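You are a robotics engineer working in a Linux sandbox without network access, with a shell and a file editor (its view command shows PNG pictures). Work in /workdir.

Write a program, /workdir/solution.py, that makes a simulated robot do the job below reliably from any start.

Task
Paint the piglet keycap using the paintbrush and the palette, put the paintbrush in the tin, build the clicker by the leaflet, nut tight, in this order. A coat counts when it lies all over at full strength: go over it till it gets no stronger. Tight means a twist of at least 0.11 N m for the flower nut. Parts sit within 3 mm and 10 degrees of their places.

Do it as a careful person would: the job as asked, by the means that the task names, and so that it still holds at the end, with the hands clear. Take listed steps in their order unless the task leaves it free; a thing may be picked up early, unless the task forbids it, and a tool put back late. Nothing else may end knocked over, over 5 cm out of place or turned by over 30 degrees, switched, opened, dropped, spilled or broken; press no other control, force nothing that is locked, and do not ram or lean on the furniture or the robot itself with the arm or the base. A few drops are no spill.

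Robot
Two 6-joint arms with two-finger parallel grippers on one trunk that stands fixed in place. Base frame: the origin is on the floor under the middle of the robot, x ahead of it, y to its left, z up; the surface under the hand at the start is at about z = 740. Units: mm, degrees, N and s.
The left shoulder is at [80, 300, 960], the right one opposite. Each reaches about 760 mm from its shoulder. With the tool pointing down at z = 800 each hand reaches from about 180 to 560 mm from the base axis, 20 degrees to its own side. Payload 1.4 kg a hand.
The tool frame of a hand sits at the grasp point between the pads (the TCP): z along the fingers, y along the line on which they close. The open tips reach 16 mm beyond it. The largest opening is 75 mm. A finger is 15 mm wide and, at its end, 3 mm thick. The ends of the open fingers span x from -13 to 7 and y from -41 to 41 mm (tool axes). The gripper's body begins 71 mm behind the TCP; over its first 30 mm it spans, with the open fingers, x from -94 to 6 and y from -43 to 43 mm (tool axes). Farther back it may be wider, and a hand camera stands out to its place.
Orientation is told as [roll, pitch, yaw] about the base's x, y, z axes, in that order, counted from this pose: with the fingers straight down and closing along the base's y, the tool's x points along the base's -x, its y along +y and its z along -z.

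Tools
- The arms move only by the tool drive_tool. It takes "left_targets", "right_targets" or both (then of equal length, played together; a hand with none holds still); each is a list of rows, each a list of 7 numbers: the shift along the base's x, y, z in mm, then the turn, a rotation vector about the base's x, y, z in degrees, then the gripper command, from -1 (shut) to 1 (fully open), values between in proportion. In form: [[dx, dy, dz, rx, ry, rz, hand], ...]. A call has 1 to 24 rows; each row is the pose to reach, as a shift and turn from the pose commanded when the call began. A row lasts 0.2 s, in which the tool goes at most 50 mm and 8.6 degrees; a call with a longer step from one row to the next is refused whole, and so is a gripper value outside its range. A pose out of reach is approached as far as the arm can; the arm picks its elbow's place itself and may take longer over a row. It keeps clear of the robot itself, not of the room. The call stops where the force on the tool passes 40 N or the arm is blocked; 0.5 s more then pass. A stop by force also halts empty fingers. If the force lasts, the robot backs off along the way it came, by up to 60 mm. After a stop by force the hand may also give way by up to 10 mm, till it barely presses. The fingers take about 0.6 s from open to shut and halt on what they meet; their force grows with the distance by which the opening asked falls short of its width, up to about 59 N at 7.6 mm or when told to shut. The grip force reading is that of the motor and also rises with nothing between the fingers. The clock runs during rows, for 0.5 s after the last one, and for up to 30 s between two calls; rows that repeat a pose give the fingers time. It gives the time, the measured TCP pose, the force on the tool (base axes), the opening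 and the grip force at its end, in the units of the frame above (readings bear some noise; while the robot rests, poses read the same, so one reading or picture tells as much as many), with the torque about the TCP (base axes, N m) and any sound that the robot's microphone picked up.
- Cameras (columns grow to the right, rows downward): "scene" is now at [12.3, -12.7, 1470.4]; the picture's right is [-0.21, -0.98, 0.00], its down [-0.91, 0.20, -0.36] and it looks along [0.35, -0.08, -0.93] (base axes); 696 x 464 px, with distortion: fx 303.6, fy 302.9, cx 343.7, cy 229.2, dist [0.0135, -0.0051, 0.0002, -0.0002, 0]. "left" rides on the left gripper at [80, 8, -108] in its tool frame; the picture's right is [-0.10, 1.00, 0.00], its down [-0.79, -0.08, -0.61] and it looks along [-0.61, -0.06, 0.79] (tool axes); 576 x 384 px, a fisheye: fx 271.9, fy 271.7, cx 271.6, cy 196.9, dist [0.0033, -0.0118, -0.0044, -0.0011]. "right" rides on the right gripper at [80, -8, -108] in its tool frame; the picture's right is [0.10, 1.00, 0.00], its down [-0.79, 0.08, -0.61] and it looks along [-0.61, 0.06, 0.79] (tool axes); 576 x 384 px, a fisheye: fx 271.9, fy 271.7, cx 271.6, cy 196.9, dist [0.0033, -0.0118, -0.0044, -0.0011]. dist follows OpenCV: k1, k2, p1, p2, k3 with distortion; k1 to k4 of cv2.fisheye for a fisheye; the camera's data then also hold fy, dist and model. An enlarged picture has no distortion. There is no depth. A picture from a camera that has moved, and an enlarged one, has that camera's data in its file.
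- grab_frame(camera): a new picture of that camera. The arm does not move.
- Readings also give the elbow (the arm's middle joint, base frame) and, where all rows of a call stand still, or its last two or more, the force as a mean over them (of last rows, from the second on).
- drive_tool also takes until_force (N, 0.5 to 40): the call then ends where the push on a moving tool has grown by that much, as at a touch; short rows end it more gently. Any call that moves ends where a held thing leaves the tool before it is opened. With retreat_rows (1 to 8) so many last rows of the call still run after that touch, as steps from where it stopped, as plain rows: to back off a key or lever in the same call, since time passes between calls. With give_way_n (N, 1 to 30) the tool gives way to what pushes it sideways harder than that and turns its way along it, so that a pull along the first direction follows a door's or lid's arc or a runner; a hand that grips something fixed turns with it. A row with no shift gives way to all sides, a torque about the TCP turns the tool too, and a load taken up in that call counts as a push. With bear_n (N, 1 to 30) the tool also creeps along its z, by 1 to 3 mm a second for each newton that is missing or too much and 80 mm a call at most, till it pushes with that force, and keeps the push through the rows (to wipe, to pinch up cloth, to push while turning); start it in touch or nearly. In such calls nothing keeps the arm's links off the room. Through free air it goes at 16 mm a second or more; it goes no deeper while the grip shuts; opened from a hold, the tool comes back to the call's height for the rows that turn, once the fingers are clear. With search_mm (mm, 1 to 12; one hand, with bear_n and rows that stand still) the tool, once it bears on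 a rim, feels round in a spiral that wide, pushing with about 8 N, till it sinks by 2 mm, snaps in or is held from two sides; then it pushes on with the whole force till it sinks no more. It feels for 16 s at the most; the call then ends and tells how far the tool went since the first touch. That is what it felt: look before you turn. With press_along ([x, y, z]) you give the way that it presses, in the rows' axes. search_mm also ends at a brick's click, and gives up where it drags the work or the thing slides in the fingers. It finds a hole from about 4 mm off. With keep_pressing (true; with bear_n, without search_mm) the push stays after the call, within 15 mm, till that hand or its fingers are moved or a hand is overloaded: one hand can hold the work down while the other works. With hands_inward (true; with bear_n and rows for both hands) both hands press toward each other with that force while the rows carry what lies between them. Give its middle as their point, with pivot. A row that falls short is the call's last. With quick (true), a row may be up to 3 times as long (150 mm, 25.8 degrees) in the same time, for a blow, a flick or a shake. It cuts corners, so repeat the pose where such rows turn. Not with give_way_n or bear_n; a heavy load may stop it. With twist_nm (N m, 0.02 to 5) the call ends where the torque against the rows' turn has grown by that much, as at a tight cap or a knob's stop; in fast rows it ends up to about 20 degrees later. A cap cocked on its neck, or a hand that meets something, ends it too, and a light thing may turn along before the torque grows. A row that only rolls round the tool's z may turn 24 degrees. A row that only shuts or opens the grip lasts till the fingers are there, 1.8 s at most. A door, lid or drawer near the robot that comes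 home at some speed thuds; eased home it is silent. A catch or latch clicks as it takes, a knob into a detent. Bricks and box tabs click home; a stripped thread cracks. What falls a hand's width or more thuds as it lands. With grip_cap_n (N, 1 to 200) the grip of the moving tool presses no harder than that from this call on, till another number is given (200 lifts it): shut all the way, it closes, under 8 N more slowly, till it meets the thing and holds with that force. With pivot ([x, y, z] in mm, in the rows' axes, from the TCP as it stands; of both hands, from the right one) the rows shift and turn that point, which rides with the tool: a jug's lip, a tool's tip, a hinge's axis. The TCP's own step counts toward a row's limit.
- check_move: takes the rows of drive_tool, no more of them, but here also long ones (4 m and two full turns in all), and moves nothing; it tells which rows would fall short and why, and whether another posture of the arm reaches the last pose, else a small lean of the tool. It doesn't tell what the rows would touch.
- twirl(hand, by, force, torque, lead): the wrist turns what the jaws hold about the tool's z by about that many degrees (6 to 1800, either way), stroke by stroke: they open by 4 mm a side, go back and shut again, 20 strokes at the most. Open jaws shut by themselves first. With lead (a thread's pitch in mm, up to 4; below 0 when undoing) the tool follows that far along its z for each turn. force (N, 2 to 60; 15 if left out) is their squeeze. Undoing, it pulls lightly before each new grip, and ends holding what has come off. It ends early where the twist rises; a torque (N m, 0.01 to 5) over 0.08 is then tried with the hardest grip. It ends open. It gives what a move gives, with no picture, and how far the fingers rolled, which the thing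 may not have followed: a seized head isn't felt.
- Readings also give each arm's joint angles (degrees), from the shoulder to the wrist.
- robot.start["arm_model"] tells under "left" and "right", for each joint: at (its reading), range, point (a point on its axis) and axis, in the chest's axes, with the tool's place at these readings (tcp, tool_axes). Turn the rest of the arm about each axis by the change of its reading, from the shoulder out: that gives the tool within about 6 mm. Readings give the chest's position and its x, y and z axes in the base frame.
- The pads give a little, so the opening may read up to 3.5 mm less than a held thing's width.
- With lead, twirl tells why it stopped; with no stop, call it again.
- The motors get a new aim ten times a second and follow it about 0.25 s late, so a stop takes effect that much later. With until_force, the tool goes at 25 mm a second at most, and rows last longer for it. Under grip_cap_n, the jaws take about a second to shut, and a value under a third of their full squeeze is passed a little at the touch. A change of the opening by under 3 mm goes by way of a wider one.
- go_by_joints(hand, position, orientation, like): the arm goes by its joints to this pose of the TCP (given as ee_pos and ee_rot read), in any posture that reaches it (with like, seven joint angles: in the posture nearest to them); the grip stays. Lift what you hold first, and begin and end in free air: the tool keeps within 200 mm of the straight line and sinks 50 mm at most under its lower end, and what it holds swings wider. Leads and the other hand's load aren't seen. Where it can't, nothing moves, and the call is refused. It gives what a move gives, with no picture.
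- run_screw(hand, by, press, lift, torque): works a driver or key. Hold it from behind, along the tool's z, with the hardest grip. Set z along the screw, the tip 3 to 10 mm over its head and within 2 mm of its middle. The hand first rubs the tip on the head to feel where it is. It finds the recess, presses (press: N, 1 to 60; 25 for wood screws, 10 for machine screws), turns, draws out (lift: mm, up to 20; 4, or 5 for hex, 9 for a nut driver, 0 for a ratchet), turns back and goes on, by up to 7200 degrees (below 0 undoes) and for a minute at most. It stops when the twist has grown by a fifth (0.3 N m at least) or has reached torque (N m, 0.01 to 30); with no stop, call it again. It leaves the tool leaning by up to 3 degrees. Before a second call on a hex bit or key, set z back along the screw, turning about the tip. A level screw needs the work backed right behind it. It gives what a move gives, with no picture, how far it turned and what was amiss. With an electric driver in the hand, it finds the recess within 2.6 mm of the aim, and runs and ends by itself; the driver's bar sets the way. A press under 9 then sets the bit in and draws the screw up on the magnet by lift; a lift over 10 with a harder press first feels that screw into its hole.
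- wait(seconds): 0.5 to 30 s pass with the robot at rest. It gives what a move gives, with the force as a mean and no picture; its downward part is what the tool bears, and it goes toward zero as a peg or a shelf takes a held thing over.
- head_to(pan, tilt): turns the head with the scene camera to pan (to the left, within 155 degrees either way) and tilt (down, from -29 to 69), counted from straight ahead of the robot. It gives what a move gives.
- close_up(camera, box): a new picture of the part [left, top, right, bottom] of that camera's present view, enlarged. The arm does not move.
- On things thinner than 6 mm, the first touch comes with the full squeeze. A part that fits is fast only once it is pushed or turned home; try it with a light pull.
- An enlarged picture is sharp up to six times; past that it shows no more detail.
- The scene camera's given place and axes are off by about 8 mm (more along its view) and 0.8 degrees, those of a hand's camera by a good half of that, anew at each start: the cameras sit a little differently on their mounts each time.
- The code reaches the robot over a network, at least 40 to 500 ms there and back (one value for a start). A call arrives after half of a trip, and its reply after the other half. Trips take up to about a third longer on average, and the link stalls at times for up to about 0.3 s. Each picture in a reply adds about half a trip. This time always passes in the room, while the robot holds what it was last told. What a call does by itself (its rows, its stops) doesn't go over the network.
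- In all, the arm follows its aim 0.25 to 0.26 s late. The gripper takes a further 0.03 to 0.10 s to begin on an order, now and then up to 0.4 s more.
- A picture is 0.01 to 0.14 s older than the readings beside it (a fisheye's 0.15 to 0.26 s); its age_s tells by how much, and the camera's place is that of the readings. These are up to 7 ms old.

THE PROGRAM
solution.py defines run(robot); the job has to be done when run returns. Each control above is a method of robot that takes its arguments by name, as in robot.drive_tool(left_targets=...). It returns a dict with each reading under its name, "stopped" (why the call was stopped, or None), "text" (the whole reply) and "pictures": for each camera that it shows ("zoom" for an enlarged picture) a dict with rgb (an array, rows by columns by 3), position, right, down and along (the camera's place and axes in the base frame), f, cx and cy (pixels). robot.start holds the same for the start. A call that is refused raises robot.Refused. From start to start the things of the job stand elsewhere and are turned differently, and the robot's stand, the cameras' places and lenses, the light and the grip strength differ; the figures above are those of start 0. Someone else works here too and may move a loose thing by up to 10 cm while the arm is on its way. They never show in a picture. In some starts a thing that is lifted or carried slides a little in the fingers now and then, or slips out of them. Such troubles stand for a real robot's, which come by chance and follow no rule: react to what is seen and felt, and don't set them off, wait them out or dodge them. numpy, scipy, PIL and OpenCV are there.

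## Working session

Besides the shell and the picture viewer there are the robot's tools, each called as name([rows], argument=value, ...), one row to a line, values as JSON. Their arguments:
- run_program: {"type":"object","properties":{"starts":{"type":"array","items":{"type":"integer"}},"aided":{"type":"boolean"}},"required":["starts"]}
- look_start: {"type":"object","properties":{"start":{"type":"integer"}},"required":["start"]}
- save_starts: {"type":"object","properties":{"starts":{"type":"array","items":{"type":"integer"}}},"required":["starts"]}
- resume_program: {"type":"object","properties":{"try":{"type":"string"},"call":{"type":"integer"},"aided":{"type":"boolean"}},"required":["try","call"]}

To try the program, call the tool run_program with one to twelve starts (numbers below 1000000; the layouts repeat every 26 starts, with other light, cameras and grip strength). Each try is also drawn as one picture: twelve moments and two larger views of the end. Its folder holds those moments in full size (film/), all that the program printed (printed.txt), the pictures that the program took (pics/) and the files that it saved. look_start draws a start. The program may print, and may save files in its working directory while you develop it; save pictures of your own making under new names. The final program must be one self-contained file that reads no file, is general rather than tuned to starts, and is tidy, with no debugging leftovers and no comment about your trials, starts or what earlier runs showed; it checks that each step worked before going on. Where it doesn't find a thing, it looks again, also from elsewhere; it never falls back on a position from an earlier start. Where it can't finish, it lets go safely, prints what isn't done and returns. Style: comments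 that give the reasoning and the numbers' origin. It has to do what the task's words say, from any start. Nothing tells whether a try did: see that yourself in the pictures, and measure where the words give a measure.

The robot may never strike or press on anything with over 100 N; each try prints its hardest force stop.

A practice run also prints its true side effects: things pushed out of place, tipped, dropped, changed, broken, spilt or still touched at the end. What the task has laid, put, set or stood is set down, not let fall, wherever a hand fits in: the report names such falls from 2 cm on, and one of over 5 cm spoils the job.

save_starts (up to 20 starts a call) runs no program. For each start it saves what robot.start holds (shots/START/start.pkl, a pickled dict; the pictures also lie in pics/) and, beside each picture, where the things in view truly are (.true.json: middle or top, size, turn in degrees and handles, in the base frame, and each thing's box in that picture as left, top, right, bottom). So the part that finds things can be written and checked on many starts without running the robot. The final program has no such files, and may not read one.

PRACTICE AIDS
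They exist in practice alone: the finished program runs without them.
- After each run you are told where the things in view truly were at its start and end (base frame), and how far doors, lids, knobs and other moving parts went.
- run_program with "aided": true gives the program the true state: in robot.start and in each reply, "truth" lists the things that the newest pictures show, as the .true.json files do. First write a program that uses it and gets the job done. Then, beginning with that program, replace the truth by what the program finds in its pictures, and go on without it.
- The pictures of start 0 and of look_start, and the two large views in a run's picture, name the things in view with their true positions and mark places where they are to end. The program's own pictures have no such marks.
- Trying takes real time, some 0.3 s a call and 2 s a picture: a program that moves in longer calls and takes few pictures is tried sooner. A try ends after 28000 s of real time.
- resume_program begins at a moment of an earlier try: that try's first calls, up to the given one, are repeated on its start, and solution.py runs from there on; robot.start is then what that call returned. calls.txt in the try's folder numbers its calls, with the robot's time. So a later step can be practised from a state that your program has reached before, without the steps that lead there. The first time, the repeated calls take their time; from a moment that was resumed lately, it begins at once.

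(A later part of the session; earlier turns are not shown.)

```bash
cd /workdir; cat src/p6*
```

```text
# ---------------------------------------------------------------------------------------------
# Finding, picking up and setting down
# ---------------------------------------------------------------------------------------------

class Grasp(NamedTuple):
    """A way to hold a thing, in its frame: the tool's axis goes through (x, 0, height), and the
    lowest corner of the 13 mm wide fingertips lies at the height `tip`."""

    width: float
    height: float
    tip: float
    x: float = 0
    yaw: float = 0
    lean: float = 0

    @property
    def opening(self):
        return self.width + 18

    @property
    def drawback(self):
        """In mm of ease. Leaning the tool adds reach, but upright and in the middle is surest."""
        return abs(self.lean) / 5 + abs(self.x) / 20

    @functools.cache
    def pose(self):
        slant = np.radians(self.lean)
        beyond = (self.height - self.tip - 6.5 * abs(np.sin(slant))) / np.cos(slant)
        return (at(self.x, 0, self.height) @ rz(self.yaw) @ ry(self.lean) @ DOWN
                @ at(-0.6, 0, beyond - FINGER[0][0]))


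def grasps(width, height, tip, xs=(0,), yaws=(0, 180)):
    return [Grasp(width, height, tip, *way)
            for way in itertools.product(xs, yaws, (0, -15, 15, -30, 30, -42))]


QUARTERS = (0, 90, 180, 270)
GRASPS = {
    # The base is taken by its walls or, where there is no room for that, by a switch's housing.
    "base": grasps(48, 12, 7, (0, -25, 25)) + grasps(15.6, 24, 20, SWITCH_X[1:], QUARTERS),
    "cover": grasps(44, 4.5, 1, (17, -21, 55, -59, 85, -90)),
    "nut": grasps(25.5, 9, 3, yaws=range(0, 360, 36)),
    "brush": grasps(8.5, BRUSH_RADIUS, 0.8),
    **{animal: grasps(29, 7, 2, yaws=QUARTERS) for animal in CAPS},
}


def best_shared(first, second):
    """The highest sum of two scores for the same hand and grasp, and these."""
    return max(((first[key] + second[key], key) for key in first if key in second),
               default=(-np.inf, None))


@functools.cache
def footprint(length, width):
    return np.vstack([rounded(length, width, 1, 15), (0, 0, 0)]) + (0, 0, 5)


def stretch(side, tool):
    """In mm of ease: a stretched arm jumps farther when its joints come unstuck."""
    return max(0, 90 - inverse(side, tool)[2]) / 5


class Hands(Arms):

    def __init__(self, robot):
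        super().__init__(robot)
        self.grasps = {}        # hand: how it took its load
        self.table_top = None

    def survey(self):
        """Swing the arms out of the picture and find everything from the head."""
        rows = {side + "_targets": [[*map(float, share * self.shift_to(side, parked(side))), 0.85]
                                    for share in np.minimum(np.arange(1, 13) / 10, 1)]
                for side in SIDE}
        self.openings = {side: 1.85 * OPEN / 2 for side in SIDE}
        self.call("drive_tool", **rows)
        self.call("head_to", pan=0, tilt=62)
        wide = self.picture("scene")
        self.scene_given = wide.given
        for names in (["base"], ["cover"], ["leaflet"], ["tin"], ["palette"], ["brush"], ["nut"],
                      CAPS):
            self.lost.update(self.look_for("scene", names, wide=wide))
        if self.lifts.get("brush"):
            self.fixtures["rest"] = self.place("brush") @ at(-5, 0, -5), np.array([55, 20, 13.0])
        if "leaflet" in self.lifts:     # it stands at the back of the table, against the wall
            self.fixtures["wall"] = self.place("leaflet") @ at(300, 0, 0), np.array([100, 900, 900])
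        self.table_top = self.find_table(wide)

    def find_table(self, wide):
        """The part of the table that is 25 mm or more from its edge, as triangles."""
        rgb, points = wide.plan(inv(self.camera("scene")) @ at(*TABLE_MIDDLE, TABLE_Z),
                                TABLE_HALF, 5)
        inner = cv2.erode((wide.colours(rgb) == "table").astype(np.uint8), np.ones((11, 11)))
        patches = cv2.connectedComponents(inner)[1]
        largest = np.bincount(patches[inner > 0], minlength=2).argmax()
        things = [apply(self.place(name), self.kinds[name].corners()) for name in self.lifts]
        points = np.vstack([points[patches == largest] + (*TABLE_MIDDLE, 0), *things])
        return Delaunay(cv2.convexHull(points[:, :2].astype(np.float32))[:, 0])

    def vantages(self, side, point, height=110.0):
        """Free poses, best first, from which the hand's camera sees a point past the fingers."""
        room, found = self.room(side, alone=True, table=True), []
        heading = inverse(side, at(*point) @ DOWN)[0]
        for yaw, lean in itertools.product((0, -35, 35, -70, 70), (0, -15, -30)):
            tool = at(*point) @ rz(heading + yaw) @ ry(lean) @ DOWN @ up(-height)
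            ease = room.ease(tool)
            if ease > 5:
                found.append((min(ease, 30) + lean / 2 - abs(yaw) / 20, tool))
        return [tool for _, tool in sorted(found, key=lambda entry: -entry[0])]

    def calibrate(self, side):
        """Learn the arm's errors from the large things: they show the table's plane and link the
        hand's camera to the head's."""
        self.find_fingers(side)
        names = [name for name in ("base", "cover", "palette") if name in self.lifts]
        names.sort(key=lambda name: norm(self.state[name][:2] - arm_root(side)[:2, 3]))
        for name in names[:2]:
            poses = self.vantages(side, self.place(name)[:3, 3], 130)
            if poses:
                other = max(poses, key=lambda tool: norm(gap(poses[0], tool)[3:]))
                for tool in (poses[0], other):
                    self.travel(side, tool)
                    if self.look_for(side, [name], self.state[name][:2], (170, 170)):
                        self.lost.add(name)
                    else:
                        self.lost.discard(name)
                    for near in names:
                        if near != name and self.in_view(side, near):
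                            self.look_at(side, near)
        self.park(side)
        self.log("calibrated", side, self.state[side, "offsets"], self.state[side, "mount"], self.state["scene"])  #D

    def in_view(self, eye, name):
        corners = apply(inv(self.camera(eye)) @ self.place(name), self.kinds[name].corners())
        return self.lenses[eye].shows(self.lenses[eye].project(corners)).mean() > 0.7

    def locate(self, name):
        """If a thing is lost, search for it from the head, and then from either hand."""
        if name not in self.lost:
            return
        for side in SIDE:
            self.park(side)
        missing = self.look_for("scene", [name])
        for y, x in itertools.product((120, -120, 340, -340), (310, 480)):
            side = "left" if y > 0 else "right"
            for tool in self.vantages(side, (x, y, TABLE_Z), 130)[:1] if missing else ():
                self.park(other_side(side))
                self.travel(side, tool)
                missing = self.look_for(side, [name], np.array([x, y]), (170, 170))
        if missing:
            raise Trouble(f"the {name} is nowhere to be seen")
        self.lost.remove(name)

    def confirm(self, side, name):
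        """Look at a thing with a hand's camera before acting on its place."""
        before = self.place(name)
        if not self.look_at(side, name) and self.look_for(side, [name], before[:2, 3], (140, 140)):
            self.lost.add(name)
            raise Trouble(f"the {name} is not where it was")
        if norm(gap(before, self.place(name))) > 15:
            raise Trouble(f"the {name} has been moved")

    def approach(self, side, tool):
        """Travel, after sending the other arm away if it is near."""
        other = other_side(side)
        if norm(self.tool(other)[:2, 3] - tool[:2, 3]) < 350:
            self.park(other)
        self.travel(side, tool)

    def come_down(self, side, name, pose, opening):
        """Lower the tool to a pose in a thing's frame, looking at the thing on the way."""
        def tool(height):
            return up(height) @ self.place(name) @ pose

        close = self.kinds[name].size[2] + 8 - apply(pose, finger_solids(opening)[0])[:, 2].min()
        self.open_to(side, opening)
        self.approach(side, tool(max(close, 50)))
        self.confirm(side, name)
        self.move(side, tool(close), 10.0)
        self.confirm(side, name)
        self.settle(side, tool(close), 1.2)
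        self.move(side, tool(0), 4.0)
        self.log("at grasp", side, name, to_six(pose @ DOWN), gap(tool(0), self.tool(side)))  #D

    def grip(self, side, name, grasp):
        self.come_down(side, name, grasp.pose(), grasp.opening)
        self.open_to(side, SHUT)
        if abs(self.width(side) - grasp.width + 0.7) > 3:       # the pads give by 0.7 mm
            raise Trouble(f"the {side} hand did not get hold of the {name}")

    def pick(self, side, name, grasp):
        self.grip(side, name, grasp)
        # The fingers have drawn the thing to their middle and turned it parallel to them.
        hold = inv(self.tool(side)) @ self.place(name)
        hold[1, 3], hold[:3, :3] = 0, inv(grasp.pose())[:3, :3]
        self.loads[side], self.grasps[side] = (name, inv(self.mount(side)) @ hold), grasp
        self.grip_widths[side] = self.width(side)
        del self.lifts[name]
        self.rise(side, 35, 8.0)
        self.leaflet_margin = LEAFLET_MARGIN
        self.look_in_hand(side)

    def look_in_hand(self, side):
        """Measure how the load sits in the fingers, where it may have slid; the picture."""
        name, guess = self.loads[side]
        if name == "brush":
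            return self.look_at_brush(side)
        kind, screens = self.kinds[name], self.screens(side, False)
        view = self.picture(side, apply(guess, kind.corners()), 14)
        spread = np.array([2, 2, 2, 3, 3, 3])
        fit = Fit(view, kind.shape, guess, spread, 3, screens)
        if fit.share < 0.6:
            turns = kind.others if name == "nut" else [turn(inv(self.hold(side))[:3, 1] * angle)
                                                       for angle in (0, -12, 12)]
            slide = inv(self.hold(side))[:3, 0]
            fit = max([fit] + [Fit(view, kind.shape, guess @ at(*(x * slide)) @ turned,
                                   3 * spread, 5, screens)
                               for x in (0, -6, 6) for turned in turns], key=lambda fit: fit.share)
        self.log("in hand", side, name, f"{fit.share:.2f} {fit.count}", gap(guess, fit.pose), np.sqrt(np.diag(fit.covariance)), to_six(inv(DOWN) @ self.mount(side) @ fit.pose), fit=fit)  #D
        if fit.share >= 0.5:
            self.loads[side] = name, fit.pose
        return view

    def look_at_brush(self, side):
        """The camera faces the brush square on: the ferrule's near end shows how far it has
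        slid, and the far end how far it has swung about the grip. Whether the tuft is wet."""
        def moved(change):
            return guess @ grip @ ry(change[1]) @ at(change[0], 0, 0) @ inv(grip)

        def misses(change):
            """In mm at the brush; what the picture does not show stays as it was."""
            marks = apply(moved(change), FERRULE)
            return np.hstack([0.05 * change] + [np.cross(mark, unit(end))
                                                for mark, end in zip(marks, ends) if end is not None])

        guess, grip = self.loads[side][1], at(self.grasps[side].x, 0, BRUSH_RADIUS)
        view = self.picture(side, apply(guess, FERRULE), 22)
        ends = ferrule_ends(view, guess)
        self.loads[side] = "brush", moved(least_squares(misses, (0.0, 0.0)).x)
        self.log("brush in hand", gap(guess, self.loads[side][1])[[0, 4]], *ferrule_ends.debug, apply(self.hold(side), (97, 0, 4.4)), view=view)  #D
        return ends[1] is not None

    def is_loose(self, side):
        """Whether the load has slid or turned so far that it had better be taken anew."""
        slip = gap(inv(self.grasps[side].pose()), self.hold(side))
        if self.loads[side][0] == "brush":
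            return abs(slip[0]) > 15 or norm(slip[3:]) > 15
        return slip[2] < -5 or norm(slip[3:5]) > 12

    def carrying(self, side, pose):
        """The tool's pose that puts its load at `pose`."""
        return pose @ inv(self.hold(side))

    def load_pose(self, side):
        return self.tool(side) @ self.hold(side)

    def easiest(self, side, choices, ignore=(), via=up(0)):
        """Of (drawback, pose) choices for a load, the one that the arm comes down to best.

        via: a further pose that the load takes on the way, in the frame of the last.
        """
        room, best = self.room(side, self.grasps[side].opening, ignore, alone=True), (-np.inf, None)
        for drawback, pose in choices:
            tool = self.carrying(side, pose)
            if 20 - drawback > best[0]:
                ease = room.ease(tool, up(30) @ tool, self.carrying(side, pose @ via))
                score = min(ease, 20) - drawback - stretch(side, tool)
                if ease > 0 and score > best[0]:
                    best = score, pose
        if best[1] is None:
            raise Trouble(f"the {side} hand cannot take the {self.loads[side][0]} to its place")
        self.log("easiest", side, best[0], to_six(best[1]))  #D
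        return best[1]

    def release(self, side):
        del self.loads[side]
        self.open_to(side, self.grasps[side].opening)
        self.rise(side, 35)

    def put_down(self, side, pose):
        name, _ = self.loads[side]
        self.approach(side, self.carrying(side, up(15) @ pose))
        self.look_in_hand(side)
        self.settle(side, self.carrying(side, up(15) @ pose), 3)
        self.move(side, self.carrying(side, up(-1) @ pose), 4.0)
        self.note_place(name, self.load_pose(side), 0.0, (1.5, 1.5, 3))
        self.release(side)
        self.confirm(side, name)

    def put_aside(self, side):
        name, _ = self.loads[side]
        here = self.load_pose(side)
        spots = self.free_spots(name, here[:2, 3], yaw_of(here) + np.r_[0, -45, 45], 25)
        self.put_down(side, self.easiest(side, [(rank / 30, spot) for rank, spot
                                                in enumerate(itertools.islice(spots, 900))]))

    def is_free(self, name, pose, margin, overhang=False):
        """Whether a thing at `pose` would lie on the table with `margin` round it."""
        points = apply(pose, footprint(*self.kinds[name].size[:2]))
        balls = np.c_[points, np.full(len(points), margin)]
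        return (self.table_top.find_simplex(points[-1 if overhang else 0:, :2]).min() >= 0
                and all(box_distances(box, balls).min() > 0 for box in self.boxes((name,))))

    def free_spots(self, name, near, yaws, margin):
        """Free places for a thing, nearest to `near` first."""
        grid = np.mgrid[240:560:20, -360:460:20].reshape(2, -1).T
        spots = (on_table(x, y, yaw) for x, y in grid[norm(grid - near).argsort()] for yaw in yaws)
        return (spot for spot in spots if self.is_free(name, spot, margin))

    def grasp_scores(self, name, pose, keys=None, ignore=()):
        """For each hand and grasp that can hold a thing at `pose`: how well."""
        scores, rooms = {}, {}
        if name == "brush" and self.lifts.get(name):
            ignore = ("rest",)      # the fingers fit between its two forks
        for side, grasp in itertools.product(SIDE, GRASPS[name]) if keys is None else keys:
            if (side, grasp.width) not in rooms:
                rooms[side, grasp.width] = self.room(side, grasp.opening, (name, *ignore),
                                                     alone=True)
            tool = pose @ grasp.pose()
            ease = rooms[side, grasp.width].ease(tool, up(45) @ tool)
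            if ease > 0 and pose[2, 3] + grasp.tip > TABLE_Z:
                scores[side, grasp] = min(ease, 15) - grasp.drawback - stretch(side, tool)
        return scores

    def relay_spot(self, name, here, wanted):
        """Where a thing is best laid so that it can be taken as wanted: score, spot and grasp."""
        keys = [key for scores in (here, wanted) for key in sorted(scores, key=scores.get)[-6:]]
        best = (-np.inf, None, None)
        spots = self.free_spots(name, self.state[name][:2], range(0, 360, 30), 25)
        for spot in itertools.islice(spots, 2500):
            there = {key: min(score + key[1].drawback - 12, 0)
                     for key, score in self.grasp_scores(name, spot, keys).items()}
            (first, key), (second, _) = best_shared(here, there), best_shared(there, wanted)
            if first + second > best[0]:
                best = first + second, spot, key
            if best[0] > max(here.values()) + max(wanted.values()) - 2:
                break
        return best

    def rake_plans(self, name):
        """Ways to slide a thing over the table: a score, the hand, its opening, and the tool's
        first pose and the pull in the thing's frame.

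        A small thing is pinched across whatever corners, a long one drawn from behind.
        """
        kind, place = self.kinds[name], self.place(name)
        for side, yaw, lean in itertools.product(
                sorted(SIDE.keys() - self.loads), QUARTERS if kind.is_long else range(0, 360, 15),
                (-15, -30, -42, -50) if kind.is_long else (42, 30, 0, -30, -42, -50)):
            length, width, height = np.ptp(apply(rz(-yaw), kind.corners()), axis=0)
            behind = length / 2 + 9 + min(height, BASE_TOP) * np.tan(np.radians(-lean))
            opening, x = (min(width / 3, 60), behind) if kind.is_long else (width + 12, 0)
            start = rz(yaw) @ Grasp(0, 5, 2, x, 0, lean).pose()
            room = self.room(side, opening, (name,), alone=True)
            ease = room.ease(place @ start, up(45) @ place @ start)
            for way, bearing in itertools.product((80, 50), (180,) if kind.is_long else
                                                  range(0, 360, 45)) if ease > 0 else ():
                pull = at(*apply(rz(yaw + bearing), (way, 0, 0)))
                if (room.ease(place @ to_pose(to_six(pull) / 2) @ start, place @ pull @ start) > 0
                        and self.is_free(name, place @ pull, 3, overhang=True)):
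                    after = max(self.grasp_scores(name, place @ pull).values(), default=-20)
                    yield min(ease, 10) - abs(lean) / 10 + after, side, opening, start, pull

    def rake(self, name):
        """Draw a thing that no grasp reaches to where one does."""
        plans = list(self.rake_plans(name))
        if not plans:
            self.leaflet_margin = max(self.leaflet_margin - 5, 2)       # it may be what is in the way
            raise Trouble(f"the {name} is out of reach")
        _, side, opening, start, pull = max(plans, key=lambda plan: plan[0])
        self.log("rake", side, name, max(plan[0] for plan in plans), to_six(start))  #D
        self.come_down(side, name, start, opening)
        if not self.kinds[name].is_long:
            self.open_to(side, SHUT)
        self.move(side, self.place(name) @ pull @ start, 5.0)
        self.open_to(side, opening)
        self.shift(side, shift_between(self.place(name) @ pull, self.place(name)) / 10)
        self.rise(side, 45)
        self.note_place(name, self.place(name) @ pull)
        if self.look_for(side, [name], self.state[name][:2], (140, 140)):
            self.lost.add(name)

    def ways_to_take(self, name, wanted=()):
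        """The scores of the free hands' grasps for a thing as it lies."""
        self.locate(name)
        keys = [key for key in {*itertools.product(SIDE, GRASPS[name]), *wanted}
                if key[0] not in self.loads]
        return self.grasp_scores(name, self.place(name), sorted(keys))

    def fetch(self, name, wanted):
        """Have a thing in one of the hands and grasps that are scored in `wanted`; the hand.

        If none of them suits the way it lies or is held, it is first laid elsewhere.
        """
        for side in list(self.loads):
            if self.loads[side][0] == name and self.is_loose(side):
                self.put_aside(side)
        held = {(side, self.grasps[side]): 0 for side in self.loads if self.loads[side][0] == name}
        for side, _ in held.keys() & wanted.keys():
            return side
        here = held or self.ways_to_take(name, wanted)
        if not here and name != "brush":
            self.rake(name)
            here = self.ways_to_take(name, wanted)
        if not here or not wanted:
            raise Trouble(f"the {name} or its place is out of reach")
        score, key = best_shared(here, wanted)
        # The ease that is worth laying a thing down. A brush on the table is hard to take.
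        cost = 40 if name == "brush" else 12
        if score < max(here.values()) + max(wanted.values()) - cost:
            other, spot, first = self.relay_spot(name, here, wanted)
            self.log("relay", name, score, other, None if spot is None else to_six(spot), first)  #D
            if other - cost > score:
                if not held:
                    self.pick(first[0], name, first[1])
                self.put_down(first[0], spot)
                _, key = best_shared(self.grasp_scores(name, self.place(name), wanted), wanted)
        if key is None:
            raise Trouble(f"no grasp takes the {name} to its place")
        self.pick(key[0], name, key[1])
        return key[0]
```

```bash
cd /workdir; cat src/p8* src/p9*
```

```text
# ---------------------------------------------------------------------------------------------
# Building the clicker. The left hand, on whose side the parts lie, puts them on.
# ---------------------------------------------------------------------------------------------

BUILDER = "left"
NUT_GRASP = Grasp(25.5, 9, 6.5)     # high on the nut, so that the fingertips never rub on the cover
# The other hand takes the base at its far end and leans away from the stud.
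STEADYING = [Grasp(48, 12, 6, -85, yaw, lean * way) for yaw, way in ((0, -1), (180, 1))
             for lean in (0, 15, 30)]
NUT_RESTS = 33.0        # where the nut drops to on the stud before its thread takes
# The nut goes down by 5.7 mm in six turns. Over the last 200 degrees its twist grows to 0.2 N m,
# and then it stops dead. The task asks for 0.11; the joints' friction may feign as much.
NUT_TRAVEL, TIGHT = 5.7, 0.25


def clicker_kind(parts):
    return Kind(base_shape(parts), (215, 48, 48), [(211, 44, 0, ["yellow", "wood", "green"])],
                range(0, 180, 4), EITHER_WAY)


def over_nut(nut, yaw):
    """The tool's pose that grips the nut, however that is turned."""
    return at(*nut[:3, 3]) @ rz(yaw) @ NUT_GRASP.pose()


class Builder(Painter):

    def __init__(self, robot):
        super().__init__(robot)
        self.parts = []         # what is on the base
        self.nut_start = None   # the nut's height before it was first turned
        self.nut_turns = 0.0

    def add_part(self, name):
        self.parts.append(name)
        self.kinds["base"] = clicker_kind(self.parts)

    def seat_scores(self, name, base):
        """The grasps with which a part can be put on the base."""
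        # The fingers must shut across the base, and their sloping backs clear the next cap.
        # The more the hand leans, the worse its camera judges distances along the base, and
        # beyond 30 degrees it comes down on the switches.
        keys = [(BUILDER, grasp) for grasp in GRASPS[name] if name == "nut" or grasp.lean >= -30
                and (name == "cover" or grasp.yaw % 180 == 0 and grasp.lean <= 0)]
        scores = {key: score - (key[1].lean / 14) ** 2 for key, score
                  in self.grasp_scores(name, base @ SEATS[name], keys, ("base",)).items()}
        if name != "nut":
            return scores
        # The nut may go on turned any way.
        return {(BUILDER, other): score for (_, grasp), score
                in sorted(scores.items(), key=lambda item: item[1])
                for other in GRASPS[name] if other.lean == grasp.lean}

    def nut_plan(self, base):
        """How the nut is best turned: a score, the hand, the tool's yaws at the start and end of
        a stroke, and the grasp by which the other hand steadies the base."""
        stud, best = at(*apply(base, SEATS["nut"][:3, 3])), (-np.inf, None, 0, 0, None)
        holds = self.grasp_scores("base", base, itertools.product(SIDE, STEADYING))
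        for (helper, grasp), score in sorted(holds.items(), key=lambda item: -item[1]):
            if score + 4 < best[0]:
                break
            side = other_side(helper)
            room = self.room(side, NUT_GRASP.opening, ("base", "nut"), alone=True)
            room.other_arm = whole_arm(helper, inverse(helper, base @ grasp.pose()), grasp.width)
            yaws = inverse(side, stud @ DOWN)[0] + np.arange(100, -101, -10)
            free = [room.ease(stud @ rz(yaw) @ NUT_GRASP.pose()) > 6 for yaw in yaws]
            run = max(([yaw for yaw, _ in run] for is_free, run in itertools.groupby(
                zip(yaws, free), key=lambda pair: pair[1]) if is_free), key=len, default=[0])
            sweep = min(run[0] - run[-1], 160)      # as much as one call can turn
            middle = (run[0] + run[-1]) / 2
            if sweep >= 40:
                best = max(best, (min(score + 4, (sweep - 60) / 5), side, middle + sweep / 2,
                                  middle - sweep / 2, grasp), key=lambda plan: plan[0])
        return best

    def site_score(self, base, least=-np.inf):
        """How well the rest of the clicker can be built at `base`, if better than `least`."""
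        score = np.inf
        for name in ("hen", "piglet", "cover", "nut"):
            if score > least:
                score = min(score, self.nut_plan(base)[0] if name == "nut" else
                            max(self.seat_scores(name, base).values(), default=-np.inf))
        return score

    def site_base(self):
        """Move the base if the hands have too little room or reach to build on it where it is."""
        if "base" in self.lifts:
            here, stay = self.ways_to_take("base"), self.site_score(self.place("base")) + 4
        else:
            here, stay = {(side, self.grasps[side]): 0 for side in self.loads}, -np.inf
        if self.parts:      # the cover hides the housings
            here = {key: score for key, score in here.items() if key[1].tip < BASE_TOP}
        best, top = (stay, None, None), max(here.values(), default=0)
        spots = self.free_spots("base", (360, 70), range(0, 360, 15), 20)
        for spot in itertools.islice(spots, 900):
            if best[0] >= 8:
                break
            score = self.site_score(spot, best[0])
            if score > best[0]:
                there = self.grasp_scores("base", spot)
                carry = best_shared(here, there)[0] - top
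                score = min(score, max(carry, 3))      # a relay is worse than any fair site
                if score > best[0] and there:
                    best = score, spot, there
        self.log("site", stay, best[0], None if best[1] is None else to_six(best[1]))  #D
        _, spot, there = best
        if spot is not None:
            self.put_down(self.fetch("base", {key: score for key, score in there.items()
                                              if not self.parts or key[1].tip < BASE_TOP}), spot)

    def seat(self, name, height):
        """A part's place on the base, raised to `height` above the base's underside."""
        return self.place("base") @ up(height - SEATS[name][2, 3]) @ SEATS[name]

    def bring(self, name, height, offset=up(0)):
        """Hold a part at `height` and `offset` from its seat, after looking past it at the base.

        Gives the tool's pose as a function of the part's height.
        """
        def tool(height, aside=0):
            return self.carrying(BUILDER, self.seat(name, height) @ at(0, aside, 0) @ offset)

        self.locate("base")
        if self.site_score(self.place("base")) == -np.inf:
            for side in list(self.loads):
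                self.put_aside(side)
            self.site_base()
        self.fetch(name, self.seat_scores(name, self.place("base")))
        if name == "nut":
            seat = self.seat(name, height)
            offset = inv(seat) @ self.easiest(
                BUILDER, [(abs(inverse(BUILDER, self.carrying(BUILDER, seat @ rz(yaw)))[5]) / 20,
                           seat @ rz(yaw)) for yaw in range(0, 360, 15)], ("base",))
        # The cover hides the base from straight above.
        room = self.room(BUILDER, None, ("base",), (name, self.hold(BUILDER)), alone=True)
        asides = [aside for aside in (45, -45) if name == "cover"
                  and room.ease(tool(height + 14, aside)) > 0]
        # The nut hides the stud's top from less than 30 mm above it.
        near = height + (28 if name == "nut" else 7)
        for aside in asides or (0,):
            self.approach(BUILDER, tool(near + 7, aside))
            self.confirm(BUILDER, "base")
        self.move(BUILDER, tool(near))
        self.look_in_hand(BUILDER)
        if name != "cover":
            self.confirm(BUILDER, "base")
        if name == "nut":
            self.aim_at_stud()
        self.settle(BUILDER, tool(height), 0.6)
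        self.log("hover", name, gap(self.seat(name, 0), self.load_pose(BUILDER)), truth=(name, "base"))  #D
        return tool

    def part_height(self):
        """How high the part in the hand is above the base's underside."""
        self.look_in_hand(BUILDER)
        self.log("height", gap(self.seat(self.loads[BUILDER][0], 0), self.load_pose(BUILDER)), truth=(self.loads[BUILDER][0], "base"))  #D
        return self.load_pose(BUILDER)[2, 3] - TABLE_Z

    def find_part(self, side, name, guess):
        """The pose of a part that should be near `guess` on the base, or None."""
        kind, guess = self.kinds[name], inv(self.camera(side)) @ guess
        view = self.picture(side, apply(guess, kind.corners()), 12)
        turns = kind.others if name == "nut" else [rz(0)]
        fit = max((Fit(view, kind.shape, guess @ turned, (4, 4, 4, 1, 1, 20), 4,
                       self.screens(side, False)) for turned in turns), key=lambda fit: fit.share)
        self.log("part", side, name, f"{fit.share:.2f} {fit.count}", gap(guess, fit.pose), fit=fit, truth=(name, "base"))  #D
        return self.camera(side, view) @ fit.pose if fit.share >= 0.45 else None

    def leave(self, name, height):
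        """Let go of a part, and see that it stays on its seat at `height`."""
        self.release(BUILDER)
        for _ in range(3):
            pose = self.find_part(BUILDER, name, self.seat(name, height))
            if pose is not None and norm(gap(self.seat(name, height), pose)[:3]) < 5:
                return self.add_part(name)
            self.rise(BUILDER, 20)
            self.look_at(BUILDER, "base")
        self.lost.add(name)
        raise Trouble(f"the {name} has not stayed on its seat")

    def fit_cover(self):
        tool = self.bring("cover", STEM_TOP + 3)
        self.move(BUILDER, tool(BASE_TOP - 2), 2.5)
        if self.part_height() > BASE_TOP + 4:
            raise Trouble("the cover has caught on the switches")
        self.leave("cover", BASE_TOP)

    def aim_at_stud(self):
        """Shift the base's place to where its stud is seen; its outline may be 2 mm out."""
        guess = inv(self.camera(BUILDER)) @ self.place("base")
        view = self.picture(BUILDER, apply(guess, STUD.points()), 10)
        guess = inv(self.camera(BUILDER, view)) @ self.place("base")
        fit = max((Fit(view, STUD, guess @ at(x, y, 0), (2, 2, 0.01, 0.01, 0.01, 0.01), 1.5,
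                       self.screens(BUILDER)) for x in (-1.5, 1.5) for y in (-1.5, 1.5)),
                  key=lambda fit: fit.count)
        self.log("stud", f"{fit.share:.2f} {fit.count}", gap(guess, fit.pose)[:2], fit=fit)  #D
        if fit.share >= 0.6 and fit.count >= 15:
            self.note_place("base", self.camera(BUILDER, view) @ fit.pose, 0.0, (3, 3, 2))

    def start_nut(self):
        """The nut's bore takes the stud from 0.8 mm off at most, and the aim is not much better.
        So it is set down lightly at the aim and then round about it, till it sinks."""
        tool = self.bring("nut", STUD_TOP + 4)
        sent, down = tool(STUD_TOP + 4), np.linspace(STUD_TOP + 4, NUT_RESTS - 1.5, 9)
        drift = np.zeros(3)     # how far the soft arm comes down beside its aim
        for spot in [np.zeros(3)] + [apply(rz(angle), (1.1, 0, 0)) for angle in range(0, 360, 72)]:
            high, aside = sent[2, 3] - tool(0)[2, 3], at(*(spot - drift))
            tools = [aside @ tool(height) for height in np.r_[np.arange(high, down[0], -3), down,
                                                              down[-1]]]
            self.trace(BUILDER, [sent] + tools)
            self.log("peck", aside[:2, 3], self.load_pose(BUILDER)[:3, 3] - self.seat("nut", 0)[:3, 3])  #D
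            if self.load_pose(BUILDER)[2, 3] < TABLE_Z + NUT_RESTS + 2.5:
                if self.part_height() < NUT_RESTS + 2.5:
                    return self.leave("nut", NUT_RESTS)
            drift[:2] += 0.5 * (self.load_pose(BUILDER) - self.seat("nut", 0))[:2, 3] - spot[:2] / 2
            sent = aside @ tool(STUD_TOP + 14)
            self.trace(BUILDER, [tools[-1], aside @ tool(STUD_TOP + 5), sent])
        raise Trouble("the nut has missed the stud")

    def tighten_nut(self):
        """Turn the nut down stroke by stroke while the other hand holds the base."""
        self.locate("base")
        if self.nut_plan(self.place("base"))[1] is None:
            self.site_base()
        _, side, first, last, grasp = self.nut_plan(self.place("base"))
        if side is None:
            raise Trouble("the hands have no room to turn the nut")
        self.log("nut plan", side, first, last, tuple(grasp))  #D
        self.park(side)
        self.grip(other_side(side), "base", grasp)
        self.open_to(side, NUT_GRASP.opening)
        self.travel(side, over_nut(self.seat("nut", NUT_RESTS + 28), first))
        self.confirm(side, "base")
        nut, stops = self.seat("nut", NUT_RESTS - NUT_TRAVEL / 2), 0
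        for stroke in range(int(10 * 360 / (first - last))):
            nut = self.find_part(side, "nut", nut)
            if nut is None:
                raise Trouble("the nut is not on its stud")
            if stroke == 0:
                self.settle(side, up(14) @ over_nut(nut, first))
            self.nut_start = self.nut_start or nut[2, 3]
            left = NUT_TRAVEL - self.nut_start + nut[2, 3]
            # A stop takes effect 0.25 s late, and against the dead stop the twist grows by
            # 0.17 N m a degree. So the last turn or two go slowly.
            pace = 8 if left > 1.6 and self.nut_turns < 5 else 2
            stopped, turned = self.turn_nut(side, nut, first, last, pace)
            self.nut_turns += turned / 360
            stops = stops + 1 if stopped else 0
            self.log("stroke", stroke, left, stopped, turned)  #D
            if stops > 1 and turned < 20:       # it goes no farther from a fresh grip either
                if left > 2.5:
                    raise Trouble("the nut has jammed on its way down")
                self.rise(side, 45)
                self.open_to(other_side(side), grasp.opening)
                return self.rise(other_side(side), 60)
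            back = np.linspace(first - turned, first, int(turned / 8) + 2)
            self.trace(side, [over_nut(nut, yaw) for yaw in np.r_[back, first]])
        raise Trouble("the nut does not come tight")

    def turn_nut(self, side, nut, first, last, pace):
        """One stroke at `pace` degrees a row; whether the twist stopped it, and how far it went."""
        self.move(side, over_nut(nut, first), 4.0)
        if norm(self.shift_to(side, over_nut(nut, first))[:3]) > 6:
            raise Trouble("a finger has caught on the nut")
        self.open_to(side, SHUT)
        # Sent 3 mm low, the hand bears on the nut just enough for the thread to take.
        tools = [up(-3 * (yaw < first)) @ over_nut(nut, yaw)
                 for yaw in np.linspace(first, last, int((first - last) / pace) + 1)]
        for row in range(0, len(tools) - 1, 24):
            stopped = self.trace(side, tools[row:row + 25], twist_nm=TIGHT)
            if abs(self.width(side) - NUT_GRASP.width) > 4:
                raise Trouble("the fingers have slipped off the nut")
            if stopped:
                break
        turned = gap(tools[0], self.tool(side))[5]
        self.open_to(side, NUT_GRASP.opening)
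        return bool(stopped), np.clip(turned, 0, first - last)

    def fit_cap(self, name):
        """Press a cap on to its stem till it clicks; the switch gives way by 3 mm under it."""
        hover = STEM_TOP + 5
        # The socket takes the stem from 2 mm off. A miss is mostly mended by a fresh look; if
        # not, the cap's distance from the camera is misjudged, which is along the base.
        for count, (x, y) in enumerate([(0, 0), (0, 0), (-3, 0), (3, 0), (0, 2.5), (0, -2.5),
                                        (-6, 0), (6, 0)]):
            tool = self.bring(name, hover, at(x, y, 0))
            # The arm gives way by about 2 mm for each newton.
            down = np.linspace(hover, CAP_SEAT - (24 if count else 16), 16)
            self.trace(BUILDER, [tool(height) for height in np.r_[down, down[-1], down[-1]]])
            clicked, height = "snap" in self.reading["text"], self.part_height()
            self.trace(BUILDER, [tool(height) for height in np.linspace(down[-1], CAP_SEAT, 6)])
            self.log("pressed", name, clicked, height)  #D
            if clicked:
                self.release(BUILDER)
                return self.add_part(name)
            self.rise(BUILDER, 25, 5.0)
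        raise Trouble(f"the {name} does not click on")


# ---------------------------------------------------------------------------------------------
# The job
# ---------------------------------------------------------------------------------------------

TRIES = 8


class Job(Builder):

    def steps(self):
        yield "look over the table", self.survey
        for side in SIDE:
            yield f"calibrate the {side} arm", functools.partial(self.calibrate, side)
        for count in ("first", "second", "third", "fourth"):
            yield f"paint the piglet's {count} wall", self.paint_wall
        yield "put the brush in the tin", self.lay_brush_in_tin
        yield "lay the piglet down", self.empty_hands
        yield "make room to build", self.site_base
        yield "put the cover on", self.fit_cover
        yield "put the nut on", self.start_nut
        yield "tighten the nut", self.tighten_nut
        for animal in CAPS:
            yield f"click the {animal} on", functools.partial(self.fit_cap, animal)
        yield "take the hands away", self.withdraw

    def empty_hands(self):
        for side in list(self.loads):
            self.put_aside(side)

    def withdraw(self):
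        self.empty_hands()
        for side in SIDE:
            self.park(side)

    def recover(self):
        """Let go of whatever is not being carried, and lift both hands into free air."""
        for side in SIDE:
            if side not in self.loads and self.openings[side] == SHUT:
                self.open_to(side, max(self.width(side) + 18, 43))
            for _ in range(3):      # a hand that was pressing rises less than it is told to
                missing = TABLE_Z + 80 - self.tool(side)[2, 3]
                if missing > 10:
                    self.rise(side, missing, 8.0)

    def attempt(self, task, step):
        """Do a step, and after trouble take it up again from what is then seen and held."""
        for count in range(TRIES):
            try:
                if count:
                    self.recover()
                self.log("STEP", task)  #D
                step()
                return True
            except (Trouble, self.robot.Refused) as trouble:
                print(f"{task}: {trouble}")
                self.log("TROUBLE", task, trouble)  #D
        return False


def run(robot):
    job = Job(robot)
    steps = list(job.steps())
    while steps and job.attempt(*steps[0]):
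        del steps[0]
        job.done(steps)  #D
    if steps:
        job.attempt("let go", job.recover)
        job.attempt("take the hands away", job.withdraw)
        print("Not done:", "; ".join(task for task, _ in steps))
    else:
        print("Done.")
```

```bash
cd /workdir; cat src/p1* src/p4*
```

```text
"""Paint the piglet keycap, lay the brush in the tin and build the clicker.

HEADER
"""
import functools
import itertools
from typing import NamedTuple

import cv2
import numpy as np
from scipy.ndimage import gaussian_filter1d
from scipy.optimize import least_squares
from scipy.spatial import Delaunay

TABLE_Z = 740.0
SIDE = {"left": 1.0, "right": -1.0}


class Trouble(Exception):
    """Something went wrong in a step, which may be tried again; the text says what."""


# ---------------------------------------------------------------------------------------------
# Poses (4 x 4 matrices; mm and degrees)
# ---------------------------------------------------------------------------------------------

def turn(vector):
    """The 4 x 4 turn about a rotation vector."""
    pose = np.eye(4)
    pose[:3, :3] = cv2.Rodrigues(np.radians(np.asarray(vector, float)))[0]
    return pose


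def rx(angle):
    return turn((angle, 0, 0))


def ry(angle):
    return turn((0, angle, 0))


def rz(angle):
    return turn((0, 0, angle))


def at(x, y, z):
    pose = np.eye(4)
    pose[:3, 3] = x, y, z
    return pose


def up(height):
    return at(0, 0, height)


def on_table(x, y, yaw):
    return at(x, y, TABLE_Z) @ rz(yaw)


def inv(pose):
    return np.linalg.inv(pose)


def apply(pose, points):
    return np.asarray(points, float) @ pose[:3, :3].T + pose[:3, 3]


def to_pose(six):
    """A shift and a rotation vector as a pose."""
    return at(*six[:3]) @ turn(six[3:])


def to_six(pose):
    return np.r_[pose[:3, 3], np.degrees(cv2.Rodrigues(pose[:3, :3].copy())[0][:, 0])]


def gap(start, end):
    """Where `end` lies in the frame of `start`."""
    return to_six(inv(start) @ end)


def shift_between(start, end):
    """The shift and turn in the base's axes, as drive_tool takes them."""
    return np.r_[end[:3, 3] - start[:3, 3], to_six(end @ inv(start))[3:]]


def yaw_of(pose):
    return np.degrees(np.arctan2(pose[1, 0], pose[0, 0]))


def tilt_of(pose):
    return np.degrees(np.arccos(np.clip(pose[2, 2], -1, 1)))


def norm(vectors):
    return np.linalg.norm(vectors, axis=-1)


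def unit(vectors):
    return vectors / (norm(vectors)[..., None] + 1e-12)


# ---------------------------------------------------------------------------------------------
# Arm kinematics. The lengths are those of robot.start["arm_model"]. The joints are counted as
# swing, shoulder, elbow, wrist pitch, wrist tilt and roll, alike for both arms.
# ---------------------------------------------------------------------------------------------

DOWN = np.diag([-1.0, 1.0, -1.0, 1.0])      # the tool with its fingers straight down
SHOULDER_OUT, UPPER_ARM, FOREARM, ELBOW_BEND, WRIST_DROP = 20.0, 264.0, 252.24, 13.76, 74.3
WRIST_TO_TCP = at(44.0, 0.0, 166.0)


def arm_root(side):
    return at(60.0, 300.0 * SIDE[side], 960.0)


def arm_frames(side, q):
    """The frames of the elbow, the wrist's pitch joint and the tool."""
    elbow = arm_root(side) @ rz(q[0]) @ at(SHOULDER_OUT, 0, 0) @ ry(q[1]) @ up(UPPER_ARM)
    wrist = elbow @ ry(q[2] - ELBOW_BEND) @ up(FOREARM) @ ry(q[3] + ELBOW_BEND - 180)
    return elbow, wrist, wrist @ up(-WRIST_DROP) @ rx(q[4]) @ rz(q[5]) @ DOWN @ WRIST_TO_TCP


def forward(side, q):
    return arm_frames(side, q)[2]


def inverse(side, tool):
    """The joint angles with the elbow up; out of reach, the arm is stretched."""
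    wrist = inv(arm_root(side)) @ tool @ inv(WRIST_TO_TCP) @ DOWN
    swing = np.degrees(np.arctan2(wrist[1, 3], wrist[0, 3]))
    m = rz(-swing) @ wrist
    pitch = np.arctan2(m[0, 2], m[2, 2])
    out = m[0, 3] - SHOULDER_OUT + WRIST_DROP * np.sin(pitch)
    high = m[2, 3] + WRIST_DROP * np.cos(pitch)
    cosine = (out ** 2 + high ** 2 - UPPER_ARM ** 2 - FOREARM ** 2) / (2 * UPPER_ARM * FOREARM)
    cosine = min(1.0, max(-1.0, cosine))
    bend = np.arccos(cosine)
    shoulder = np.degrees(np.arctan2(out, high)
                          - np.arctan2(FOREARM * np.sin(bend), UPPER_ARM + FOREARM * cosine))
    elbow = np.degrees(bend) + ELBOW_BEND
    return np.array([swing, shoulder, elbow, np.degrees(pitch) + 180 - shoulder - elbow,
                     np.degrees(np.arcsin(-m[1, 2])), np.degrees(np.arctan2(m[1, 0], m[1, 1]))])


def joint_room(q):
    """Degrees left to the nearest joint limit; an elbow under 30 is too nearly straight."""
    return min(q[2] - 30, 175 - q[2], 88 - abs(q[3]), 88 - abs(q[4]), 118 - abs(q[5]))


# ---------------------------------------------------------------------------------------------
# Where everything is. The motors' readings and the cameras' mounts are off by some degrees and
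# millimetres, so these errors are estimated together with the things' places from every look.
# ---------------------------------------------------------------------------------------------

class Estimate:
    """An iterated Kalman filter over named groups of numbers."""

    def __init__(self):
        self.slots, self.mean, self.covariance = {}, np.zeros(0), np.zeros((0, 0))

    def __getitem__(self, key):
        return self.mean[self.slots[key]]

    def start(self, key, value, spread):
        if key not in self.slots:
            self.slots[key] = len(self.mean) + np.arange(len(spread))
            self.mean = np.pad(self.mean, (0, len(spread)))
            self.covariance = np.pad(self.covariance, (0, len(spread)))
        self.loosen(key, spread, keep=0.0)
        self.mean[self.slots[key]] = value

    def loosen(self, key, spread, keep=1.0):
        slots = self.slots[key]
        self.mean[slots] *= keep
        self.covariance[slots] *= keep
        self.covariance[:, slots] *= keep
        self.covariance[slots, slots] += np.square(spread)

    def slope(self, function, keys):
        value = function()
        slope = np.zeros((len(value), len(self.mean)))
        for slot in np.concatenate([self.slots[key] for key in keys]):
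            self.mean[slot] += 0.01
            slope[:, slot] = (function() - value) / 0.01
            self.mean[slot] -= 0.01
        return value, slope

    def doubt(self, function, keys):
        """The function's value and its covariance."""
        value, slope = self.slope(function, keys)
        return value, slope @ self.covariance @ slope.T

    def update(self, miss, keys, noise):
        """Take in a measurement; miss() tells by how much the estimate disagrees with it."""
        before = self.mean.copy()
        for _ in range(3):
            value, slope = self.slope(miss, keys)
            spread = slope @ self.covariance
            gain = np.linalg.solve(spread @ slope.T + noise, spread).T
            self.mean = before - gain @ (value + slope @ (before - self.mean))
        self.covariance = self.covariance - gain @ spread
        self.covariance = (self.covariance + self.covariance.T) / 2


SAG = np.array([0.12, 0.2, 0.2, 0.25, 0.2, 0.25])   # the joints' error that changes with posture
SAG_RANGE = 35.0                                    # degrees of travel over which it does so
TABLE_MIDDLE, TABLE_HALF = np.array([450.0, 0.0]), (340, 620)       # all that the arms can reach


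class Senses:
    """The robot's readings and pictures, and what follows from them."""

    def __init__(self, robot):
        self.robot, self.reading = robot, robot.start
        self.kinds = dict(KINDS)
        self.lifts = {}         # the things that lie about, with their height over the table
        self.loads = {}         # hand: the thing in it and its pose in that hand's camera
        self.lenses = {eye: View(picture) for eye, picture in robot.start["pictures"].items()}
        self.mounts = {side: inv(self.read(side)) @ self.lenses[side].given for side in SIDE}
        self.scene_given = self.lenses["scene"].given
        self.last_posture = {}
        self.state = Estimate()
        self.state.start("scene", 0, (8, 8, 18, 0.8, 0.8, 0.8))
        for side in SIDE:
            self.state.start((side, "offsets"), 0, np.full(6, 2.0))
            self.state.start((side, "sag"), 0, SAG)
            self.state.start((side, "mount"), 0, (3, 3, 8, 0.4, 0.4, 0.4))
            self.last_posture[side] = inverse(side, self.read(side))

    def call(self, control, **arguments):
        self.reading = getattr(self.robot, control)(**arguments)
        return self.reading

    def read(self, side):
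        """The tool's pose by the motors."""
        roll, pitch, yaw = self.reading[side + "_ee_rot"]
        return at(*self.reading[side + "_ee_pos"]) @ rz(yaw) @ ry(pitch) @ rx(roll) @ DOWN

    def width(self, side):
        return self.reading[side + "_grip_width"]

    def joint_error(self, side):
        return self.state[side, "offsets"] + self.state[side, "sag"]

    def joints(self, side, read=None):
        return inverse(side, self.read(side) if read is None else read) + self.joint_error(side)

    def tool(self, side, read=None):
        """The tool's true pose."""
        return forward(side, self.joints(side, read))

    def mount(self, side):
        return self.mounts[side] @ to_pose(self.state[side, "mount"])

    def camera(self, eye, view=None):
        """The camera's true pose, now or when it took `view`."""
        if eye == "scene":
            return self.scene_given @ to_pose(self.state["scene"])
        read = None if view is None else view.given @ inv(self.mounts[eye])
        return self.tool(eye, read) @ self.mount(eye)

    def errors(self, eye):
        return ["scene"] if eye == "scene" else [(eye, "offsets"), (eye, "sag"), (eye, "mount")]

    def place(self, name):
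        return up(self.lifts[name]) @ on_table(*self.state[name])

    def note_place(self, name, pose, lift=0.0, spread=(40, 40, 20)):
        """Start a thing's estimate anew, as a rule so loosely that the next look decides."""
        self.lifts[name] = lift
        self.state.start(name, (pose[0, 3], pose[1, 3], yaw_of(pose)), spread)

    def hold(self, side):
        """The held thing's pose in the tool's frame."""
        return self.mount(side) @ self.loads[side][1]

    def picture(self, eye, points=None, margin=8.0):
        """A picture enlarged on points in the camera's frame, or a whole one."""
        lens, saturation = self.lenses[eye], 1.0 if eye == "scene" else HAND_SATURATION
        if points is not None:
            pixels = lens.project(points)
            low, high = pixels.min(0), pixels.max(0)
            aspect = np.array([1.5 if eye == "scene" else 1.0, 1.0])
            side = ((high - low + 2 * margin * lens.f / norm(points).min()) / aspect).max()
            size = aspect * max(side, lens.size[0] / 6 / aspect[0])     # sharp up to six times
            if size[1] < 0.7 * lens.size[1]:
                low = np.clip((low + high - size) / 2, 0, lens.size - size)
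                reply = self.robot.close_up(camera=eye, box=[*map(float, np.r_[low, low + size])])
                return View(reply["pictures"]["zoom"], saturation, lens.table)
        return View(self.robot.grab_frame(camera=eye)["pictures"][eye], saturation, lens.table)

    def screens(self, eye, with_load=True):
        """The gripper and its load, which hide things from the hand's camera."""
        if eye == "scene":
            return []
        screens = [apply(inv(self.mount(eye)), solid)
                   for solid in [GRIPPER_BODY, *finger_solids(self.width(eye))]]
        if with_load and eye in self.loads:
            name, pose = self.loads[eye]
            screens.append(apply(pose, self.kinds[name].shape.points()))
        return screens

    def find_fingers(self, side):
        """Fix the hand's camera to its open fingers."""
        shape, tips = fingers_shape(self.width(side)), (FINGER_FRONT, 0, FINGER[0][0])
        guess = inv(self.mount(side))
        view = self.picture(side, apply(guess, shape.points()), 10)
        fit = max((Fit(view, shape, guess @ at(x, y, 0), (8, 8, 8, 0.3, 0.3, 0.3), 5)
                   for x in (-6, 0, 6) for y in (-5, 0, 5)), key=lambda fit: fit.share)
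        self.log("fingers", side, fit.share, gap(inv(guess), inv(fit.pose)), fit=fit)  #D
        if fit.share < 0.55:
            return False
        self.state.update(lambda: apply(inv(self.mount(side)), tips) - apply(fit.pose, tips),
                          [(side, "mount")], np.diag([0.15, 0.3, 0.5]) ** 2)
        return True

    def allow_for_travel(self, eye):
        """What earlier looks told of the joints' sag fades as the arm moves away."""
        if eye != "scene":
            posture = inverse(eye, self.read(eye))
            keep = 0.98 * np.exp(-0.5 * (norm(posture - self.last_posture[eye]) / SAG_RANGE) ** 2)
            self.state.loosen((eye, "sag"), SAG * np.sqrt(1 - keep ** 2), keep)
            self.last_posture[eye] = posture

    def expect(self, eye, name):
        """A thing's pose in the camera's frame, and how far off that may be."""
        guess = inv(self.camera(eye)) @ self.place(name)
        _, covariance = self.state.doubt(lambda: gap(self.camera(eye) @ guess, self.place(name)),
                                         self.errors(eye) + [name])
        return guess, np.sqrt(np.diag(covariance))

    def take_in(self, eye, name, fit):
        """Add a sighting to the estimate, unless the thing does not lie flat on the table."""
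        keys, period = self.errors(eye) + [name], self.kinds[name].period
        seen = self.camera(eye, fit.view) @ fit.pose
        spin = (self.state[name][2] - yaw_of(seen)) / period
        pose = fit.pose @ rz(period * round(spin))
        noise = fit.covariance + np.diag([0.1, 0.1, 0.25, 0.15, 0.15, 0.1]) ** 2
        if name == "brush":
            noise[3, 3] += 100          # a round rod does not show its roll

        def miss():
            return gap(self.camera(eye, fit.view) @ pose, self.place(name))

        def surprise():
            value, covariance = self.state.doubt(miss, keys)
            return value @ np.linalg.solve(covariance + noise, value)

        self.log("see", eye, name, f"share {fit.share:.2f} seen {fit.seen:.2f} chi {surprise():.0f}", miss(), np.sqrt(np.diag(noise)), fit=fit, sight=(eye, name, pose, noise))  #D
        if surprise() > 25:         # beyond chance for six numbers: the thing has been moved
            self.note_place(name, self.camera(eye, fit.view) @ pose, self.lifts[name])
            if surprise() > 60:
                return False
        self.state.update(miss, keys, noise)
        return True

    def look_at(self, eye, name):
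        """Look at a thing where it is thought to be; whether it is there."""
        kind = self.kinds[name]
        self.allow_for_travel(eye)
        self.state.loosen(name, (0.4, 0.4, 0.3))
        guess, spread = self.expect(eye, name)
        reach = np.clip(2.5 * spread[:3].max(), 3, 6)
        view = self.picture(eye, apply(guess, kind.corners()), 6 + 2 * min(spread[:3].max(), 12))
        guess = inv(self.camera(eye, view)) @ self.place(name)
        fit = Fit(view, kind.shape, guess, 3 * spread + (2, 2, 1, 0.5, 0.5, 3), reach,
                  self.screens(eye))
        if name == "brush" and (end := ferrule_ends(view, fit.pose)[0]) is not None:
            slide = apply(inv(fit.pose), end)[0] - FERRULE[0, 0]
            fit = Fit(view, kind.shape, fit.pose @ at(slide, 0, 0), (1, 3, 3, 0.5, 1, 3), 1,
                      self.screens(eye))
            self.log("slide", slide, *ferrule_ends.debug)  #D
        if fit.share >= 0.5 and fit.count >= 30:
            if name not in CAPS or read_face(view, fit.pose)[:2] == (name, 0):
                return self.take_in(eye, name, fit)
        self.log("not there", eye, name, fit.share, fit.count, spread, fit=fit)  #D
        return False

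    def look_for(self, eye, names, middle=TABLE_MIDDLE, half=TABLE_HALF, wide=None):
        """Search a part of the table for a thing, or for several caps; those not found."""
        missing, kind = list(names), self.kinds[names[0]]
        wide = wide or self.picture(eye)
        self.allow_for_travel(eye)
        for lift in kind.lifts:
            for place in search(wide, self.camera(eye, wide), kind, middle, half,
                                4 + 3 * len(names), lift):
                if any(self.covers(other, place) for other in self.lifts if other not in missing
                       and self.kinds[other].is_long and missing != ["brush"]):
                    continue
                guess = inv(self.camera(eye)) @ place
                _, covariance = self.state.doubt(lambda: gap(self.camera(eye) @ guess, place),
                                                 self.errors(eye))
                spread = 2 * np.sqrt(np.diag(covariance)) + (15, 15, 2, 0.5, 0.5, 15)
                view = self.picture(eye, apply(guess, kind.corners()), 25)
                ways = kind.others
                if ways is EITHER_WAY and names[0] in self.lifts:
                    # A part of it looks much the same either way round, and a push does not
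                    # turn it end for end.
                    heading = self.place(names[0])[:2, 0]
                    ways = [way for way in ways if (place @ way)[:2, 0] @ heading > 0]
                name, fit = identify(view, names[0], self.kinds, [guess @ way for way in ways],
                                     spread, self.screens(eye))
                self.log("candidate", eye, names[0], name, place[:2, 3], f"{fit.share:.2f} {fit.count}", fit.match if name in CAPS else identify.shares, fit=fit)  #D
                if name in missing and fit.share >= 0.5 and fit.count >= 30:
                    if self.lifts.get(name) != lift:
                        self.note_place(name, self.camera(eye, view) @ fit.pose, lift)
                    if self.take_in(eye, name, fit):
                        missing.remove(name)
                if not missing:
                    return []
        return missing

    def covers(self, name, pose):
        """Whether a place lies within a thing's footprint, or behind the leaflet's foot."""
        x, y, _ = apply(inv(self.place(name)), pose[:3, 3])
        if name == "leaflet":
            return x > 0 and abs(y) < 230
        length, width, _ = self.kinds[name].size
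        return abs(x) < length / 2 and abs(y) < width / 2
```

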